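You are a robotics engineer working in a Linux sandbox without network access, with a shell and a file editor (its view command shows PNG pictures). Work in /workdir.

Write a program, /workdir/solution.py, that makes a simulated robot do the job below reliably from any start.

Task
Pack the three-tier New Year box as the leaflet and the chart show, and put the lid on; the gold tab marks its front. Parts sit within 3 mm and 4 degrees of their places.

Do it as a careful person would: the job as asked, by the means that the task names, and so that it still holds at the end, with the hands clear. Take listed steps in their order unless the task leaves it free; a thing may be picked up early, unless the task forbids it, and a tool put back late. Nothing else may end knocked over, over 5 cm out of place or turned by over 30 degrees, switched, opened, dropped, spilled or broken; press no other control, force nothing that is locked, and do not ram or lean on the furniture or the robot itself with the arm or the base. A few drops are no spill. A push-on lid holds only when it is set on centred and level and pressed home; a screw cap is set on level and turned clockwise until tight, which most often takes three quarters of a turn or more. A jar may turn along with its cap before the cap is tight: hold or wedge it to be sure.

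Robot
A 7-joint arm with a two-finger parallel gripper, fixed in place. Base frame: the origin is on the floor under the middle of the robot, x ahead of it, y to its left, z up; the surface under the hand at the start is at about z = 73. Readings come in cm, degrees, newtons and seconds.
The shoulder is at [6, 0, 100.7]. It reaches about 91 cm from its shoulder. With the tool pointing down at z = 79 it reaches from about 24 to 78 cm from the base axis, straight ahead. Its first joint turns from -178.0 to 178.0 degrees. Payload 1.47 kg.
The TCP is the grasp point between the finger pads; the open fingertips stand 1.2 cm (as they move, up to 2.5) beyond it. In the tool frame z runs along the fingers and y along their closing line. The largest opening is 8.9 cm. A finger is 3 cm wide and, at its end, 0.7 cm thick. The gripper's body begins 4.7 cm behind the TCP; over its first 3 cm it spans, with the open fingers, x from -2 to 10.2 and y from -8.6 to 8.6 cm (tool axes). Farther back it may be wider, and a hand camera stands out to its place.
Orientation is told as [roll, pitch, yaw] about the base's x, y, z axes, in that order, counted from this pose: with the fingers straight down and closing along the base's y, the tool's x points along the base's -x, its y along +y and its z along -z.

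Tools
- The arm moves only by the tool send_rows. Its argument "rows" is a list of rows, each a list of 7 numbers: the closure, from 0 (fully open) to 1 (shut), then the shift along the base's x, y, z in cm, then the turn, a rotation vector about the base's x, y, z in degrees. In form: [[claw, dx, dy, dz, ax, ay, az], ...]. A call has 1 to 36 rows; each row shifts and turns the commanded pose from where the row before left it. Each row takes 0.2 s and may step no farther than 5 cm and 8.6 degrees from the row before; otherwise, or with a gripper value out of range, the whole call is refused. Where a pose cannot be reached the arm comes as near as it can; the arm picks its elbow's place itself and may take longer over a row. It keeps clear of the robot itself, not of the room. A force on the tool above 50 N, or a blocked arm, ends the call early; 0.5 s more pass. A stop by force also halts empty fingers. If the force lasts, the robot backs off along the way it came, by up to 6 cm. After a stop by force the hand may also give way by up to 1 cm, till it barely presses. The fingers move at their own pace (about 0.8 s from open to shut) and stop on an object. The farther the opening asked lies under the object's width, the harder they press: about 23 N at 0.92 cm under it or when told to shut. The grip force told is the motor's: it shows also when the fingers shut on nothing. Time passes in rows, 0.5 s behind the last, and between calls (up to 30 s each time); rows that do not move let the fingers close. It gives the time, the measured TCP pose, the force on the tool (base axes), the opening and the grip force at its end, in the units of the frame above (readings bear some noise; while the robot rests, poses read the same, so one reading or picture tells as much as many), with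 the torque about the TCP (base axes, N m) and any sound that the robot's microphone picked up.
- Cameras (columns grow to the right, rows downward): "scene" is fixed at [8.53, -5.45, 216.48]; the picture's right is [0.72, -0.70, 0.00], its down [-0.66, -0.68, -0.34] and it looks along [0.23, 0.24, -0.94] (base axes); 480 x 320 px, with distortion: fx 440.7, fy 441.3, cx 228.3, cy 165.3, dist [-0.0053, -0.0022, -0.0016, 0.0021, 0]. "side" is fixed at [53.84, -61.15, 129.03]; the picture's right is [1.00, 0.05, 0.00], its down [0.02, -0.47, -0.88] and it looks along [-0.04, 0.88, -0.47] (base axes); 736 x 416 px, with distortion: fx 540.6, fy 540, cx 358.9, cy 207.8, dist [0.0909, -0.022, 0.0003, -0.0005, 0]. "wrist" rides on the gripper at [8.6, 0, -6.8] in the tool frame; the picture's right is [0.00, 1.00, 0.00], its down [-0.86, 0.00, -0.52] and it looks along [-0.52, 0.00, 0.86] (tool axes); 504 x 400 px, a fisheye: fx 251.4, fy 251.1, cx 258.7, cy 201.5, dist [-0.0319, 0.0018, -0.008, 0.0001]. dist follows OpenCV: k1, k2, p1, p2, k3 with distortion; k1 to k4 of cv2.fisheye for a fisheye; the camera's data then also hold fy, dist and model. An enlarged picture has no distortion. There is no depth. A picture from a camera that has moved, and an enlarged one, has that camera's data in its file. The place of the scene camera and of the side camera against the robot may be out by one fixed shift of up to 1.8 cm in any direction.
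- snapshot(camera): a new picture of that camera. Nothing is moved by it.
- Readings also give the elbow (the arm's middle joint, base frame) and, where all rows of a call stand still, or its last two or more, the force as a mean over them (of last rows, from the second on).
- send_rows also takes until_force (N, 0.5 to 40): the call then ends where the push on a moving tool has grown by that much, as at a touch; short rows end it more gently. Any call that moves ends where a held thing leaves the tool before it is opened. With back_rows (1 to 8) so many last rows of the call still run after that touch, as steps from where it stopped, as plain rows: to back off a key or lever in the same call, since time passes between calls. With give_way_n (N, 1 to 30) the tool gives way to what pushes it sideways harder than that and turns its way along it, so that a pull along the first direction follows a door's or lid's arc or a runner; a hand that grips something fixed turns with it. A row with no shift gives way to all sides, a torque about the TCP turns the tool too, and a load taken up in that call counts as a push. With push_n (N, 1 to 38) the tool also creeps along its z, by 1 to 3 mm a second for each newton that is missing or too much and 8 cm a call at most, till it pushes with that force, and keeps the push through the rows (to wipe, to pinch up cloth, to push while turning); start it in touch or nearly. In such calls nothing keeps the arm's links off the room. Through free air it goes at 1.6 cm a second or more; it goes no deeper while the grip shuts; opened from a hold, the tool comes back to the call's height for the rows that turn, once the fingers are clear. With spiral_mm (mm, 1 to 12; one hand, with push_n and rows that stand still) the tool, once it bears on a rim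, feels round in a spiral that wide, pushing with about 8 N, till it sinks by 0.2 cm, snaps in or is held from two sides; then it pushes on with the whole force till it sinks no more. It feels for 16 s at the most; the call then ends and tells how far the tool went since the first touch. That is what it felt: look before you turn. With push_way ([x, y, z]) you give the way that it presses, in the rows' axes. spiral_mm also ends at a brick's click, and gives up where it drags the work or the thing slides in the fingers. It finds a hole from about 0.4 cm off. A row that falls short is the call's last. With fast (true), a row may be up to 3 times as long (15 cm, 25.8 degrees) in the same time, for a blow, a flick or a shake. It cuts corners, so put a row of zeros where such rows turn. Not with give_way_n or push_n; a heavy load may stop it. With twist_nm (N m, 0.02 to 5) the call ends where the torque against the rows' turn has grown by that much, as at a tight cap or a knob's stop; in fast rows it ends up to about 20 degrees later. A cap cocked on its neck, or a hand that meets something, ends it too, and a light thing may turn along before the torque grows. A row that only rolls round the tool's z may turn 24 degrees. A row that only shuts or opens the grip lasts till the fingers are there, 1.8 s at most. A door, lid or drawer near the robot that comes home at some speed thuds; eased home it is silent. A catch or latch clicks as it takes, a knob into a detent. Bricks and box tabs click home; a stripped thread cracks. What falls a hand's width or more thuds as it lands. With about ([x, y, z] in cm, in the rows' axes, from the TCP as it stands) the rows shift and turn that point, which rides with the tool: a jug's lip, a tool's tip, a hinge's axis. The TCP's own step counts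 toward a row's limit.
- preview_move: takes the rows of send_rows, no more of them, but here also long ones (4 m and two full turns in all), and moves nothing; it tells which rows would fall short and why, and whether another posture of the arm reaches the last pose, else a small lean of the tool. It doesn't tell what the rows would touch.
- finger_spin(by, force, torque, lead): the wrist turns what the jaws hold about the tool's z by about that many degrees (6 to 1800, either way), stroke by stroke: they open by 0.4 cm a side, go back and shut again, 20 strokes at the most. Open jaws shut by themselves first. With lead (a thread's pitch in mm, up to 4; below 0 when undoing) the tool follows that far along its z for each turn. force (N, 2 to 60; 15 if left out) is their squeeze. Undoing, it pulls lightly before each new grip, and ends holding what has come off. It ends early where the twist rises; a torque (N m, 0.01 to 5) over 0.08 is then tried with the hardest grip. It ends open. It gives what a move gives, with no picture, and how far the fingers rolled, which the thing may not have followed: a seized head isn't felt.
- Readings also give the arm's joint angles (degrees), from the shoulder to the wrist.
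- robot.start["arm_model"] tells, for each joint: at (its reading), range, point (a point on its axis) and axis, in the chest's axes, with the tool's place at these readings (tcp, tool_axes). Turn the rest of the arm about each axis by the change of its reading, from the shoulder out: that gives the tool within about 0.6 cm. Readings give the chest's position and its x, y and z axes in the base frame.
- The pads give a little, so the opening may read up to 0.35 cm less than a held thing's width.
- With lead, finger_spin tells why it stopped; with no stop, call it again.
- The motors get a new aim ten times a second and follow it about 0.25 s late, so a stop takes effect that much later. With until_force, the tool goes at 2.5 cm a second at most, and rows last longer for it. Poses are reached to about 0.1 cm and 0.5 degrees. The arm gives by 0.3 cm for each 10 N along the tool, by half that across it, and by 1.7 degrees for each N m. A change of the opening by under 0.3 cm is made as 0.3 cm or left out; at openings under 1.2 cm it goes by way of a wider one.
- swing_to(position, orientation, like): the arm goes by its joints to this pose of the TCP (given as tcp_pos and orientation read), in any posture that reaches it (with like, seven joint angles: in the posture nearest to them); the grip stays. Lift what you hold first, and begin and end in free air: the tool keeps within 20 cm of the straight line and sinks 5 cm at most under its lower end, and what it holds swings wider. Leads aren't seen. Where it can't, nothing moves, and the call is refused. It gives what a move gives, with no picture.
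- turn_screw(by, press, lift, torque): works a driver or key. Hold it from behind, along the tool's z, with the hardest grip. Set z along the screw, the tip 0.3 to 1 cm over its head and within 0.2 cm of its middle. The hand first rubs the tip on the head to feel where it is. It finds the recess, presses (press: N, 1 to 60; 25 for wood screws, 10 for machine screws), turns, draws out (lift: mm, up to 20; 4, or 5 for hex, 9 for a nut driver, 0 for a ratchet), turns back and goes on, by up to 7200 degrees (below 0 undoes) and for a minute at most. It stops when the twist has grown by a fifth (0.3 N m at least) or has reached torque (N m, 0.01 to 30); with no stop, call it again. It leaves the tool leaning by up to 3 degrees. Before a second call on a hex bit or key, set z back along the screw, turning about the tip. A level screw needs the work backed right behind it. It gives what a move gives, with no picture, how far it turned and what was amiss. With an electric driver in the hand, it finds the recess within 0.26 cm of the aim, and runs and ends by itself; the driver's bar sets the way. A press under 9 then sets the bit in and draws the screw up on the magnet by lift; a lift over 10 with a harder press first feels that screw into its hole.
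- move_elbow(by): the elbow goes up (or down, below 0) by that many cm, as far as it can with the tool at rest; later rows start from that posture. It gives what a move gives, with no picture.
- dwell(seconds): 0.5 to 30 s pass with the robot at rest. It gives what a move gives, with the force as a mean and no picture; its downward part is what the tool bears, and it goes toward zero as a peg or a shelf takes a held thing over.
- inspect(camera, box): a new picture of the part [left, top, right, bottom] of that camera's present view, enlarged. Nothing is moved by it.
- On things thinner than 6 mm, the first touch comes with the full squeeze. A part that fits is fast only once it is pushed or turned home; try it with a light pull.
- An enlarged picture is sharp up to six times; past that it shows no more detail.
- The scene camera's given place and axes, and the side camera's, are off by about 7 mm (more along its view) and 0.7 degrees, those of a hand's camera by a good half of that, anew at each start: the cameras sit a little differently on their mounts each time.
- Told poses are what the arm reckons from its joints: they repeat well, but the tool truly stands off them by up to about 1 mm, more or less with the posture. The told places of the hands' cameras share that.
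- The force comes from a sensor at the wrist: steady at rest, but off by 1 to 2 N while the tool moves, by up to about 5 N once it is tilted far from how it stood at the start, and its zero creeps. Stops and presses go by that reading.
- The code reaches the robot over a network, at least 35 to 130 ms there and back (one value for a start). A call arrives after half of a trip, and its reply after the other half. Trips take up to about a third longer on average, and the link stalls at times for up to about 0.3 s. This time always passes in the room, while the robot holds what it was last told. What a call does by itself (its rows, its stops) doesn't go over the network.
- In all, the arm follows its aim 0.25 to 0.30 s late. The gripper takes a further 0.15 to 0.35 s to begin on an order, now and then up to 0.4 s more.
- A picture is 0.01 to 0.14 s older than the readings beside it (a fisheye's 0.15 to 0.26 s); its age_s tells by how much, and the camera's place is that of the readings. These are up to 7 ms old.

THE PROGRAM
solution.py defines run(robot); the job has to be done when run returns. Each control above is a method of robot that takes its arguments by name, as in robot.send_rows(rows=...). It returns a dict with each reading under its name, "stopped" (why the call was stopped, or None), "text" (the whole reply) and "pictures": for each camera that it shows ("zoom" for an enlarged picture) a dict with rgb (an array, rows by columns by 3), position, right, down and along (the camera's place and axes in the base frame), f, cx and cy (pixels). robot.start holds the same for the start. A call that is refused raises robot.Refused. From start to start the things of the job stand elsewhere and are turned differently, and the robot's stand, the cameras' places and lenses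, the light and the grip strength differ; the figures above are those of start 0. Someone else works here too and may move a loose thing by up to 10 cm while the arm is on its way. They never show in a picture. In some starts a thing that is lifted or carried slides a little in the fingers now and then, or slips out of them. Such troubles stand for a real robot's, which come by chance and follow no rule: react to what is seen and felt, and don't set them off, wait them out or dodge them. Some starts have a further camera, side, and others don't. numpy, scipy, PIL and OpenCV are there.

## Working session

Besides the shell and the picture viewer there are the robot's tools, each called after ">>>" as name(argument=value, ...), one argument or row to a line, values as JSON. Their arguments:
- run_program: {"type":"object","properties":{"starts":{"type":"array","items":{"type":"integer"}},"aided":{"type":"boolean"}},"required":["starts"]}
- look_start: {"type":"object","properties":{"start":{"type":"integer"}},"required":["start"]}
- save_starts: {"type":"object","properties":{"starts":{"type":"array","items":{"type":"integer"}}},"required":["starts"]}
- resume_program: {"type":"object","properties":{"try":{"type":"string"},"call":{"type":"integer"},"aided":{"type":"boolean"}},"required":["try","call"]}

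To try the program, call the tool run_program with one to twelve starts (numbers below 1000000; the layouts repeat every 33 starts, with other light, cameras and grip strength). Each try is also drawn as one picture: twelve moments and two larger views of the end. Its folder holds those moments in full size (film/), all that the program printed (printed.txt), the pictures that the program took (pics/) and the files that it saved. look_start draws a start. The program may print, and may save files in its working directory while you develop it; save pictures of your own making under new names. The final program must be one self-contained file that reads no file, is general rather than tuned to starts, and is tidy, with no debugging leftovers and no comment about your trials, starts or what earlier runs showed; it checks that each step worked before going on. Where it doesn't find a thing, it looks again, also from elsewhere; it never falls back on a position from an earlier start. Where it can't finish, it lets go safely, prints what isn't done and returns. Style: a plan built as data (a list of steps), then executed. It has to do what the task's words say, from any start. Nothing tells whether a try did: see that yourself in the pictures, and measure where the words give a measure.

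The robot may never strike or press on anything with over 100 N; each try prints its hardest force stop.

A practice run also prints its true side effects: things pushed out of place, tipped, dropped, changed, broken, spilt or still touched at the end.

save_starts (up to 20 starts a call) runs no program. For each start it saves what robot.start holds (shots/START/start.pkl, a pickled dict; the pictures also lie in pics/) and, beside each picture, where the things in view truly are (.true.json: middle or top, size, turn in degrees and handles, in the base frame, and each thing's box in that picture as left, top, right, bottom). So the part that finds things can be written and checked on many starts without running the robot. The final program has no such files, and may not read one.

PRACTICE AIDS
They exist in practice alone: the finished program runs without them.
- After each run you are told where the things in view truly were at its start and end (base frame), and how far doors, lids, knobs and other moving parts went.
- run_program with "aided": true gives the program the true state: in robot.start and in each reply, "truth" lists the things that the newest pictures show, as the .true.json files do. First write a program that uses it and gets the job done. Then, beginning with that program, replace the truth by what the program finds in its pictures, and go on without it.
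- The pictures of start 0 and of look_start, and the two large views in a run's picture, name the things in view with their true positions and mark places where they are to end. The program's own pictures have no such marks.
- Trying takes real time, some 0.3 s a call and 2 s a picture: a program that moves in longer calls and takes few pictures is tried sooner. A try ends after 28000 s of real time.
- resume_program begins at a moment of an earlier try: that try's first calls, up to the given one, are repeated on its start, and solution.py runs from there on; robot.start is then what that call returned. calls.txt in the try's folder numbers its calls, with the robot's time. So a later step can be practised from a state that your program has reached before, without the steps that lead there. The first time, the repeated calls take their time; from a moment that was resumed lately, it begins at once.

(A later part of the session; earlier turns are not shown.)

```bash
cd /workdir; for s in 37 41 47 50 53 55 35 43; do echo "== $s"; grep -v "^   \|^done\|: off \|^$\|^  File\|^    \|slipped" runs/018_start$s/printed.txt | cut -c1-120 | uniq -c; grep -h "INJECT\|DROP\|left the tool\|REFUSED" runs/018_start$s/printed.txt | grep -v "left the tool" | cut -c1-200 | awk '/INJECT/{printf "%s", $0; next}{sub(/.*DROP/,""); sub(/hand at.*yaw/,"yaw"); print}' ; done
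```

```text
== 37
      1 carrot: the carrot is not where it was
      1 GAVE UP carrot the arm stopped in row 6: the arm was blocked (arm near the robot's body); the commanded pose is now the 
      1 carrot: the carrot is not where it was
      1 Stopped: the arm fell short of its goal. Not done: make room round the box; middle tier on; middle tier: divider from le
      1 Traceback (most recent call last):
      1 <run_path>.Trouble: the arm fell short of its goal
      1 real time 479 s, cpu 43 s, 362 calls
      1 Traceback (most recent call last):
      1 <run_path>.Trouble: the arm fell short of its goal
   [81] INJECT first lower divider at 10/19 [52.77 23.29 86.1 ] first lower divider yaw 93 -> [([51.1, 22.7, 73.2], -95.0, 90)]
   [95] INJECT first crossing divider at 6/18 [45.37 32.78 86.1 ] first crossing divider yaw 42 -> [([51.1, 22.7, 73.2], -95.0, 90), ([46.1, 29.7, 77.6], -162.0, 99)]
   [114] INJECT taro at 7/21 [ 61.81 -21.11  85.15] taro yaw 8 -> [([61.8, -22.3, 75.8], -20.0, 0)]
   [145] INJECT carrot at 9/13 [54.18  3.79 85.15]   [163] INJECT lotus root at 11/18 [51.41  3.69 90.07] lotus root yaw 47 -> [([51.6, 7.4, 77.4], -12.0, 90)]
== 41
      1 top tier: the top tier does not go in
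      3 short divider: the short divider does not go in
      1 prawn tray: the prawn tray is not where it was
      1 GAVE UP lid the arm fell short of its goal
      1 Stopped: the arm fell short of its goal. Not done: lid on
      1 Traceback (most recent call last):
      1 <run_path>.Trouble: the arm fell short of its goal
      1 real time 1415 s, cpu 46 s, 774 calls
      1 Traceback (most recent call last):
      1 <run_path>.Trouble: the arm fell short of its goal
   [105] INJECT first crossing divider at 12/19 [33.42 39.67 86.1 ] first crossing divider yaw 47 -> [([46.7, 32.5, 76.9], 131.0, 0), ([34.7, 41.9, 77.8], -103.0, 78)]
   [161] INJECT carrot at 10/14 [55.94 28.56 85.15] carrot yaw -4 -> [([57.0, 27.2, 75.6], 144.0, 150)]
   [180] INJECT lotus root at 4/9 [34.45 29.17 85.15] lotus root yaw 86 -> [([31.8, 28.7, 75.3], 129.0, 90)]
   [232] INJECT fish cake at 3/12 [74.62 25.29 85.15] fish cake yaw 28 -> []
   [278] INJECT second crossing divider at 13/21 [30.09 40.47 91.31] second crossing divider yaw 53 -> [([46.7, 32.5, 76.9], 131.0, 0), ([46.8, 32.4, 82.1], 131.0, 0), ([34.7, 43.0, 77.5], -99.0, 79), ([35.3, 29.8, 74.1], 131.0
   [454] INJECT third lower divider at 19/33 [28.82 44.69 96.57] third lower divider yaw 12 -> [([30.9, 43.6, 74.8], -146.0, 0), ([35.3, 29.8, 74.1], 131.0, 59)]
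   [689] INJECT prawn tray at 4/24 [46.52  1.87 88.87] prawn tray yaw -42 -> []
   [708] INJECT egg roll at 6/15 [31.82 18.32 93.62] egg roll yaw 5 -> []
   [722] INJECT lid at 21/26 [40.4  36.65 94.37] lid yaw 41 -> [([40.6, 36.7, 92.0], 42.0, 0)]
== 47
      8 kelp roll: the kelp roll does not go in
      1 GAVE UP kelp roll too many goes at the kelp roll
      2 middle tier: the middle tier does not go in
      1 GAVE UP middle tier not found: middle tier
      1 Stopped: not found: middle tier. Not done: middle tier on; middle tier: divider from left to right; middle tier: divider
      1 real time 1608 s, cpu 48 s, 1127 calls
   [85] INJECT first lower divider at 9/28 [47.82 25.91 86.1 ] first lower divider yaw 10 -> [([46.6, 29.0, 73.2], -171.0, 90)]
   [162] INJECT lotus root at 9/14 [44.6  -6.72 85.15] lotus root yaw 43 -> [([51.2, -8.6, 77.2], -14.0, 136)]
 middle tier yaw 30 -> [([47.7, -2.9, 82.9], -76.0, 0)]
== 50
      1 black bean: the fingers met something beside the black bean
      7 black bean: the black bean does not go in
      1 GAVE UP black bean too many goes at the black bean
      1 egg roll: the egg roll is not where it was
      1 real time 1646 s, cpu 51 s, 1046 calls
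   [129] INJECT taro at 2/13 [48.7  -8.14 85.15] taro yaw 22 -> [([49.4, -8.1, 75.8], 110.0, 0)]
   [148] INJECT carrot at 1/17 [ 59.9  -35.15  85.15] carrot yaw -31 -> [([58.8, -34.4, 75.8], -20.0, 0)]
   [224] INJECT prawn tray at 2/10 [ 44.14 -32.18  85.36] prawn tray yaw -72 -> []
   [254] INJECT second lower divider at 5/23 [52.39 45.94 91.49] second lower divider yaw 98 -> [([52.2, 46.2, 75.6], -82.0, 0), ([49.0, 48.0, 75.6], -82.0, 0), ([43.1, 47.2, 75.6], -82.0, 180), ([40.1, 47.0, 75.6], -82.0, 
   [268] INJECT second crossing divider at 20/22 [59.84  5.37 91.53] second crossing divider yaw 0 -> [([59.7, 5.3, 76.9], -89.0, 0), ([59.7, 5.3, 76.9], -179.0, 180), ([60.8, 4.5, 84.6], 178.0, 158)]
   [845] INJECT chestnut at 5/15 [41.99  5.22 90.35] chestnut yaw 52 -> [([43.3, 5.2, 74.8], -45.0, 0)]
   [950] INJECT short divider at 14/26 [47.16 29.85 96.5 ] short divider yaw 153 -> [([47.8, 27.9, 74.8], -43.0, 180)]
   [968] INJECT fish cake at 8/21 [73.31 -1.27 95.55] fish cake yaw -8 -> []
   [1017] INJECT lid at 16/25 [61.61 22.08 94.07] lid yaw 3 -> [([61.1, 21.6, 75.2], -176.0, 5)]
== 53
      1 second crossing divider: the second crossing divider does not go in
      1 real time 904 s, cpu 43 s, 574 calls
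   [110] INJECT first crossing divider at 9/18 [48.68  9.72 86.1 ] first crossing divider yaw 19 -> [([50.2, -10.9, 76.9], 92.0, 0), ([54.3, 9.1, 76.6], -107.0, 65)]
 taro yaw -75 -> [([42.1, -24.8, 75.8], 163.0, 0)]
   [227] INJECT prawn tray at 5/22 [ 34.31 -46.72  85.05] prawn tray yaw -64 -> []
   [255] INJECT second lower divider at 8/29 [46.83 21.81 91.52] second lower divider yaw 29 -> [([46.8, 17.6, 73.2], -151.0, 90), ([41.9, 28.1, 75.6], -90.0, 0), ([54.3, 9.1, 76.6], -107.0, 65), ([35.9, 28.1, 75.6], -90.0,
 salmon roe yaw -41 -> []
   [439] INJECT third lower divider at 11/32 [46.11 22.76 96.76] third lower divider yaw 28 -> [([46.8, 17.6, 73.2], -151.0, 90), ([45.1, 17.0, 73.6], -169.0, 90)]
 short divider yaw 90 -> [([32.9, 28.3, 75.6], -90.0, 180)]
   [477] INJECT fish cake at 6/23 [ 64.31 -43.82  93.74] fish cake yaw -30 -> []
   [496] INJECT egg roll at 16/19 [ 46.38 -17.04  95.74] egg roll yaw -43 -> []
   [510] INJECT lid at 22/30 [50.85  2.61 94.37] lid yaw 4 -> [([47.9, 4.8, 75.3], -178.0, 5)]
 lid yaw 2 -> [([47.9, 4.7, 75.3], -178.0, 5)]
== 55
      1 taro: the taro is not where it was
      2 kelp roll: the kelp roll is not where it was
      1 kelp roll: the fingers did not get hold of the kelp roll
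      5 kelp roll: the kelp roll does not go in
      1 GAVE UP kelp roll too many goes at the kelp roll
      8 chestnut: the chestnut does not go in
      1 GAVE UP chestnut too many goes at the chestnut
      1 green bean: the arm fell short of its goal
      5 salmon roe: the salmon roe does not go in
      6 lid: the lid does not go in
      1 GAVE UP lid too many goes at the lid
      1 real time 3808 s, cpu 77 s, 2424 calls
   [99] INJECT first crossing divider at 10/18 [25.03 43.09 86.1 ] first crossing divider yaw 56 -> [([39.5, 33.9, 76.9], -46.0, 0), ([32.6, 41.6, 73.9], -138.0, 69)]
   [134] INJECT taro at 12/14 [54.75 22.25 81.82] taro yaw 30 -> [([54.9, 21.5, 75.8], 52.0, 0)]
   [172] INJECT lotus root at 22/27 [39.5  28.86 85.15] lotus root yaw 89 -> [([40.0, 29.7, 76.9], 137.0, 0)]
   [699] INJECT second lower divider at 4/20 [ 9.18 55.83 91.41] second lower divider yaw 134 -> [([10.3, 55.7, 76.6], -44.0, 0), ([6.9, 53.8, 75.6], -48.0, 0), ([2.4, 49.8, 75.6], -48.0, 180), ([0.1, 48.0, 75.6], -48.0, 18
   [715] INJECT second crossing divider at 18/20 [39.59 33.9  91.46] second crossing divider yaw 44 -> [([39.6, 33.9, 76.9], -46.0, 0), ([32.6, 41.6, 73.9], -137.0, 69), ([40.1, 33.4, 84.8], -138.0, 176)]
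   [1387] INJECT green bean at 9/18 [50.69 25.44 90.35] green bean yaw 68 -> []
 salmon roe yaw 15 -> []
   [1857] INJECT third lower divider at 1/23 [ 7.   53.79 85.86] third lower divider yaw 132 -> [([10.3, 55.7, 76.6], -44.0, 0), ([7.1, 53.9, 75.6], -48.0, 9), ([0.1, 48.0, 75.6], -48.0, 180)]
   [1898] INJECT prawn tray at 1/39 [48.93 -0.73 83.32] prawn tray yaw -66 -> []
   [1917] INJECT fish cake at 6/24 [58.67  2.97 93.77] fish cake yaw 28 -> []
   [1950] INJECT lid at 16/26 [27.74 48.67 94.08] lid yaw 50 -> [([25.5, 47.3, 74.8], -52.0, 2)]
 lid yaw 39 -> [([25.5, 47.4, 74.8], -50.0, 2)]
== 35
      1 second lower divider: the fingers met something beside the second lower divider
      1 second crossing divider: the second crossing divider is not where it was
      1 GAVE UP second crossing divider not found: second crossing divider
      1 top tier: the top tier does not go in
      1 real time 846 s, cpu 41 s, 522 calls
   [99] INJECT first crossing divider at 5/18 [15.4  53.74 86.11] first crossing divider yaw 89 -> [([11.7, 61.0, 75.6], -48.0, 9), ([9.7, 58.9, 75.6], -48.0, 0), ([15.5, 61.0, 76.2], -147.0, 93)]
   [276] INJECT second lower divider at 21/30 [35.71 47.09 91.48] second lower divider yaw 112 -> [([44.6, 39.9, 76.9], -45.0, 0), ([37.4, 54.5, 77.5], 47.0, 90)]
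   [439] INJECT salmon roe at 13/18 [50.73 29.62 90.35] salmon roe yaw 0 -> []
== 43
      1 second crossing divider: the second crossing divider is not where it was
      1 GAVE UP second crossing divider not found: second crossing divider
      1 real time 876 s, cpu 41 s, 568 calls
   [159] INJECT lotus root at 9/11 [37.14 38.04 85.15] lotus root yaw 90 -> [([36.8, 37.7, 76.9], -172.0, 0)]
   [217] INJECT black bean at 8/18 [65.06 13.01 85.95] black bean yaw 25 -> [([61.9, 9.5, 75.8], -74.0, 180)]
   [418] INJECT salmon roe at 11/12 [42.26 32.8  89.05] salmon roe yaw -0 -> []
   [446] INJECT third lower divider at 11/24 [17.8  53.98 96.72] third lower divider yaw 138 -> [([22.3, 53.7, 74.1], -39.0, 90)]
   [483] INJECT prawn tray at 2/33 [65.19 15.61 86.45] prawn tray yaw -27 -> []
   [502] INJECT fish cake at 12/14 [36.9  38.02 95.55] fish cake yaw 90 -> []
   [523] INJECT egg roll at 6/23 [59.82  0.2  93.62] egg roll yaw -1 -> []
   [537] INJECT lid at 2/26 [23.09 74.44 84.36] lid yaw 39 -> [([23.3, 74.7, 74.6], -51.0, 0)]
```

```bash
cd /workdir && ls && wc -l src/*.py && cat src/00_head.py src/10_geometry.py src/20_arm.py src/30_camera.py
```

```text
__pycache__
dev
pics
runs
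shots
solution.py
src
src_old
src_old2
src_old3
start0
view
   26 src/00_head.py
  104 src/10_geometry.py
   89 src/20_arm.py
  174 src/30_camera.py
  130 src/35_edges.py
  318 src/40_parts.py
  118 src/50_room.py
  126 src/60_hand.py
  124 src/70_finder.py
  221 src/80_packer.py
   42 src/90_plan.py
 1472 total
"""Packs the three-tier New Year box. Lengths are in cm, angles in degrees, forces in N."""
import copy
import itertools
import math
from dataclasses import dataclass

import cv2
import numpy as np
from scipy import ndimage
from scipy.optimize import least_squares, linear_sum_assignment
from scipy.spatial.transform import Rotation

TABLE = 73.0
SHOULDER = np.array([6.0, 0.0, 100.7])


class Trouble(Exception):
    """Something did not work, and may work at another go."""


class NotThere(Trouble):
    """A part is not where it was last seen."""


class Dropped(NotThere):
    """The held part has left the fingers."""
# ---------------------------------------------------------------- geometry

UP = np.array([0.0, 0.0, 1.0])
FINGERS_DOWN = np.diag([1.0, -1.0, -1.0])


def wrap(angle, period=360.0):
    return (angle + period / 2) % period - period / 2


def toward(angle):
    return np.array([math.cos(math.radians(angle)), math.sin(math.radians(angle)), 0.0])


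def bearing(vector):
    return math.degrees(math.atan2(vector[1], vector[0]))


def turn(vector):
    return Rotation.from_rotvec(np.array(vector, float), degrees=True).as_matrix()


def turn_of(matrix):
    return Rotation.from_matrix(matrix).as_rotvec(degrees=True)


def frame(position=(0, 0, 0), axes=None, yaw=0.0):
    pose = np.eye(4)
    pose[:3, :3] = turn(UP * yaw) if axes is None else axes
    pose[:3, 3] = position
    return pose


def carry(pose, points):
    return np.asarray(points, float) @ pose[:3, :3].T + pose[:3, 3]


def shifted(pose, shift):
    return frame(pose[:3, 3] + shift, pose[:3, :3])


def raised(pose, height):
    return shifted(pose, UP * max(0.0, height - pose[2, 3]))


def turned(pose, yaw):
    return pose @ frame(yaw=yaw)


def nudged(pose, step):
    """The pose moved by a shift and a turn, both in its own axes."""
    return pose @ frame(step[:3], turn(step[3:]))


def yaw_of(pose):
    return bearing(pose[:3, 0])


def tilt_of(pose):
    return math.degrees(math.acos(min(1.0, abs(pose[2, 2]))))


def apart(a, b):
    return math.hypot(a[0] - b[0], a[1] - b[1])


def angle_between(a, b):
    return float(np.linalg.norm(turn_of(a[:3, :3].T @ b[:3, :3])))


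def backed(hand, by):
    """A hand pose moved level, away from its camera's side."""
    return shifted(hand, -toward(heading_and_lean(hand)[0]) * by)


def hand_at(position, heading, lean=(0, 0, 0)):
    """A hand pose: its camera stands toward heading, and lean turns it from the vertical."""
    return frame(position, turn(lean) @ turn(UP * heading) @ FINGERS_DOWN)


def lean_toward(direction, angle):
    """The lean that swings the fingertips toward a direction."""
    return toward(direction - 90) * angle


def heading_and_lean(hand):
    axis = np.cross(-UP, hand[:3, 2])
    lean = axis / max(np.linalg.norm(axis), 1e-9) * tilt_of(hand)
    return bearing(turn(-lean) @ hand[:3, 0]), lean


def corners(low, high):
    return np.array(list(itertools.product(*zip(low, high))), float)


def skin(blocks, spacing=0.6):
    """Points all over the faces of some blocks."""
    points = []
    for low, high in blocks:
        grid = np.stack(np.meshgrid(*[np.linspace(a, b, 2 + int(abs(b - a) / spacing)) for a, b in zip(low, high)]), -1)
        outer = np.ones(grid.shape[:3], bool)
        outer[1:-1, 1:-1, 1:-1] = False
        points.append(grid[outer])
    return np.concatenate(points)
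# ---------------------------------------------------------------- arm

WIDEST = 8.88
READ_AXES = np.diag([-1.0, 1.0, -1.0])


def azimuth(position):
    return bearing(np.asarray(position) - SHOULDER)


def polar(hand):
    """Azimuth, radius, height, wrist roll and lean of a hand pose, as seen from the shoulder."""
    heading, lean = heading_and_lean(hand)
    angle = azimuth(hand[:3, 3])
    return np.r_[angle, apart(hand[:3, 3], SHOULDER), hand[2, 3], wrap(angle - heading), turn(-UP * angle) @ lean]


def from_polar(state):
    angle, radius, height, roll = state[:4]
    position = SHOULDER * [1, 1, 0] + toward(angle) * radius + UP * height
    return hand_at(position, angle - roll, turn(UP * angle) @ state[4:])


class Arm:
    """Moves the hand and keeps its latest readings. Rows add to the commanded pose, which aim keeps track of."""

    def __init__(self, robot):
        self.robot = robot
        self.claw = 0.0
        self.read(robot.start)

    def read(self, reply):
        axes = Rotation.from_euler("xyz", reply["orientation"], degrees=True).as_matrix()
        self.pose = self.aim = frame(reply["tcp_pos"], axes @ READ_AXES)
        self.gap = reply["finger_gap"]
        self.joints = reply["joint angles"]
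        self.stopped = reply["stopped"]

    def follow(self, poses, rest=1, **options):
        """Goes through the poses, a row for each. Tells whether it got through unstopped."""
        rows, last = [], self.aim
        for pose in list(poses) + [poses[-1]] * rest:
            step = np.r_[pose[:3, 3] - last[:3, 3], turn_of(pose[:3, :3] @ last[:3, :3].T)]
            pieces = max(1, math.ceil(np.linalg.norm(step[:3]) / 4.9), math.ceil(np.linalg.norm(step[3:]) / 8.5))
            rows += [[self.claw] + [float(v) for v in step / pieces]] * pieces
            last = pose
        for first in range(0, len(rows), 36):
            self.read(self.robot.send_rows(rows=rows[first:first + 36], **options))
            if self.stopped:
                return False
        miss = np.linalg.inv(last) @ self.pose
        self.aim = nudged(last, 0.25 * np.r_[miss[:3, 3].clip(-0.15, 0.15), turn_of(miss[:3, :3]).clip(-0.6, 0.6)])
        return True

    def line(self, goal, pace=3.0, start=None):
        """Poses on the straight way to the goal, pace apart."""
        start = self.pose if start is None else start
        shift, spin = goal[:3, 3] - start[:3, 3], turn_of(goal[:3, :3] @ start[:3, :3].T)
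        count = max(1, math.ceil(np.linalg.norm(shift) / pace), math.ceil(np.linalg.norm(spin) / min(8.0, 5 * pace)))
        return [frame(start[:3, 3] + shift * k / count, turn(spin * k / count) @ start[:3, :3]) for k in range(1, count + 1)]

    def arc(self, goal, pace=4.0, start=None):
        """Poses on a way to the goal that keeps away from the shoulder, and the wrist off its stop."""
        start = self.pose if start is None else start
        a, b = polar(start), polar(goal)
        length = math.hypot(math.radians(b[0] - a[0]) * max(a[1], b[1]), *(b[1:3] - a[1:3]))
        spin = abs(b[0] - b[3] - a[0] + a[3]) + np.linalg.norm(b[4:] - a[4:])
        count, poses = max(1, math.ceil(length / pace), math.ceil(spin / 8.0)), []
        for share in np.arange(1, count + 1) / count:
            state, chord = a + (b - a) * share, start[:3, 3] + (goal[:3, 3] - start[:3, 3]) * share
            state[:2] = azimuth(chord), max(apart(chord, SHOULDER), min(a[1], b[1], 45.0))
            poses.append(from_polar(state))
        return poses

    def set_opening(self, opening):
        """Sets the opening that the next rows ask for."""
        self.claw = float(np.clip(1 - opening / WIDEST, 0, 1))

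    def move_fingers(self, opening):
        self.set_opening(opening)
        self.follow([self.aim], rest=0)

    def square_up(self):
        """Swings to a high pose with the elbow on top."""
        angle = azimuth(self.pose[:3, 3])
        pose = from_polar(np.r_[angle, 45, 105, 0, 0, 0, 0])
        orientation = Rotation.from_matrix(pose[:3, :3] @ READ_AXES).as_euler("xyz", degrees=True)
        self.read(self.robot.swing_to(position=pose[:3, 3].tolist(), orientation=orientation.tolist(),
                                      like=[angle, 0, 0, 105, 0, 75, 0]))
# ---------------------------------------------------------------- pictures


def fingertip(gap):
    """How far the fingertips stand beyond the TCP at an opening."""
    return float(np.interp(gap, [0.0, 2.0, 3.5, 4.9, 6.5, 7.8, WIDEST], [2.5, 2.48, 2.4, 2.25, 1.95, 1.6, 1.2]))


def finger_blocks(gap):
    """Pad, back rib and knuckle of each finger, as opposite corners in the hand's axes."""
    tip, half = fingertip(gap), gap / 2
    blocks = [((-1.6, half, tip - 4.1), (1.6, half + 0.7, tip)),
              ((-0.8, half + 0.7, tip - 4.4), (0.8, half + 1.4, tip - 0.85)),
              ((-1.7, half, -7.0), (1.7, half + 4.2, tip - 4.3))]
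    return [(np.multiply(low, (1, side, 1)), np.multiply(high, (1, side, 1))) for low, high in blocks for side in (1, -1)]


class View:
    """A picture of the hand camera, with the place that it was taken from."""

    def __init__(self, picture, hand, gap, camera):
        self.rgb = picture["rgb"].astype(np.float32)
        self.focus = np.array([picture["f"], picture.get("fy", picture["f"])])
        self.middle = np.array([picture["cx"], picture["cy"]])
        self.bend = picture["dist"] if picture.get("model") == "fisheye" else None
        self.axes = hand[:3, :3].T @ np.c_[picture["right"], picture["down"], picture["along"]]
        self.hand, self.gap, self.camera = hand, gap, camera
        self.clear = self.outside_hand()

    @property
    def pose(self):
        return self.hand @ frame(self.camera.seat + self.camera.error[:3], turn(self.camera.error[3:]) @ self.axes)

    @property
    def eye(self):
        return self.pose[:3, 3]

    def project(self, points):
        pose = self.pose
        local = (np.asarray(points, float) - pose[:3, 3]) @ pose[:3, :3]
        if self.bend is None:
            return local[..., :2] / np.maximum(local[..., 2:], 0.3) * self.focus + self.middle
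        across = np.maximum(np.linalg.norm(local[..., :2], axis=-1, keepdims=True), 1e-9)
        angle = np.minimum(np.arctan2(across, local[..., 2:]), 1.3)
        bent = angle * np.polyval(np.r_[self.bend[::-1], 1.0], angle ** 2)
        return local[..., :2] / across * bent * self.focus + self.middle

    def outline(self, points):
        """The pixels that a convex body covers."""
        mask = np.zeros(self.rgb.shape[:2], np.uint8)
        hull = cv2.convexHull(np.clip(self.project(points), -3000, 3000).round().astype(np.int32))
        return cv2.fillConvexPoly(mask, hull, 1) > 0

    def outside_hand(self):
        """The pixels that show the room, not the hand or the lens's dark edge."""
        clear = np.ones(self.rgb.shape[:2], bool)
        for low, high in finger_blocks(self.gap):
            low, high = np.minimum(low, high) - 0.25, np.maximum(low, high) + 0.25
            clear &= ~self.outline(carry(self.hand, corners(low, high)))
        if self.bend is not None:
            rows, columns = np.indices(clear.shape)
            clear &= (np.hypot(columns - self.middle[0], rows - self.middle[1]) < 0.93 * self.focus[0]) & (rows < 360)
        return clear

    def without(self, points):
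        """This view less the pixels that a convex body covers."""
        view = copy.copy(self)
        view.clear = self.clear & ~self.outline(points)
        return view

    def read(self, pixels, layer):
        shape = pixels.shape[:-1]
        pixels = pixels.reshape(-1, shape[-1], 2).astype(np.float32)
        values = cv2.remap(layer, pixels[..., 0], pixels[..., 1], cv2.INTER_LINEAR)
        return values.reshape(shape + layer.shape[2:])

    def logs(self, points):
        """The log colours that this view shows at some points."""
        return np.log(self.read(self.project(points), self.rgb) + 10)


class Camera:
    """The hand camera and what is known of its seat on the hand."""

    def __init__(self, robot, arm):
        self.robot, self.arm = robot, arm
        picture = robot.start["pictures"]["wrist"]
        self.seat = carry(np.linalg.inv(arm.pose), picture["position"])
        self.error = np.zeros(6)
        self.first = View(picture, arm.pose, arm.gap, self)

    def wide(self):
        return View(self.robot.snapshot(camera="wrist")["pictures"]["wrist"], self.arm.pose, self.arm.gap, self)

    def close(self, points):
        """An enlarged picture round the points."""
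        in_hand = carry(np.linalg.inv(self.arm.pose), points)
        pixels = self.first.project(carry(self.first.hand, in_hand))
        limits = np.array(self.first.rgb.shape[1::-1])
        half = np.clip(np.ptp(pixels, axis=0).max() / 2, 40, limits.min() / 2 - 1)
        middle = np.clip((pixels.min(0) + pixels.max(0)) / 2, half, limits - half - 1)
        box = [int(v) for v in np.r_[middle - half, middle + half]]
        return View(self.robot.inspect(camera="wrist", box=box)["pictures"]["zoom"], self.arm.pose, self.arm.gap, self)


class Sheet:
    """A square of a plane, in cells, that pictures are laid out on."""

    def __init__(self, pose, half, cell):
        steps = np.arange(-round(half / cell), round(half / cell) + 1) * cell
        x, y = np.meshgrid(steps, steps)
        self.cell, self.points = cell, carry(pose, np.stack([x, y, 0 * x], -1))
        self.pose, self.half = pose, steps[-1]

    def distance_from(self, position):
        return np.linalg.norm(self.points[..., :2] - position[:2], axis=-1)

    def laid_out(self, views):
        """The log colours of the views on this sheet, each cell mostly from the view that looks straightest at it."""
        total, weights = np.zeros(self.points.shape), np.zeros(self.points.shape[:2])
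        for view in views:
            pixels, rays = view.project(self.points), self.points - view.eye
            inside = view.read(pixels, cv2.distanceTransform(view.clear.astype(np.uint8), cv2.DIST_L2, 3))
            weight = (np.abs(rays @ self.pose[:3, 2]) / np.linalg.norm(rays, axis=-1)) ** 24 * np.minimum(inside / 8, 1)
            total += weight[..., None] * np.log(view.read(pixels, view.rgb) + 10)
            weights += weight
        unseen = weights < 1e-12
        nearest = tuple(ndimage.distance_transform_edt(unseen, return_distances=False, return_indices=True))
        return (total / np.maximum(weights, 1e-12)[..., None]).astype(np.float32)[nearest]

    def best_places(self, layers, stencil, yaws, allowed, count=1, spacing=4.0):
        """Scores and poses of the allowed places where a stencil matches the layers best."""
        grid = Sheet(frame(), min(11.0, self.half), self.cell).points
        scores = []
        for yaw in yaws:
            local = grid @ turn(UP * yaw)
            weights = stencil(local[..., 0], local[..., 1])
            scores.append(sum(filtered(layer, weight) for layer, weight in zip(layers, weights)))
        best, places = np.where(allowed, np.max(scores, axis=0), -np.inf), []
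        for _ in range(count):
            row, column = np.unravel_index(best.argmax(), best.shape)
            yaw = yaws[int(np.argmax([score[row, column] for score in scores]))]
            places.append((float(best[row, column]), frame(self.points[row, column], self.pose[:3, :3] @ turn(UP * yaw))))
            best[self.distance_from(self.points[row, column]) < spacing] = -np.inf
        return places


def filtered(layer, weights):
    return cv2.filter2D(layer, -1, np.float32(weights))


def mean_over(region):
    return region / region.sum()


def redness(logs):
    return logs[..., 0] - logs[..., 1]


def yellowness(logs):
    return logs[..., 1] - logs[..., 2]


def tones(logs):
    return np.stack([logs[..., 1], redness(logs), yellowness(logs)], -1)


def slopes(logs, cell, blur):
    """The colour gradient's strength (0 to 1) and its direction, as cosine and sine of twice the angle."""
    smooth = tones(cv2.GaussianBlur(logs, (0, 0), blur / cell)) * np.float32([1.0, 1.5, 1.5])
    down, right = np.gradient(smooth, cell, axis=(0, 1))
    energy = (right ** 2 + down ** 2).sum(-1)
    parts = energy, (right ** 2 - down ** 2).sum(-1), 2 * (right * down).sum(-1)
    return [np.float32(part / (energy + 0.004 / blur ** 2)) for part in parts]
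```

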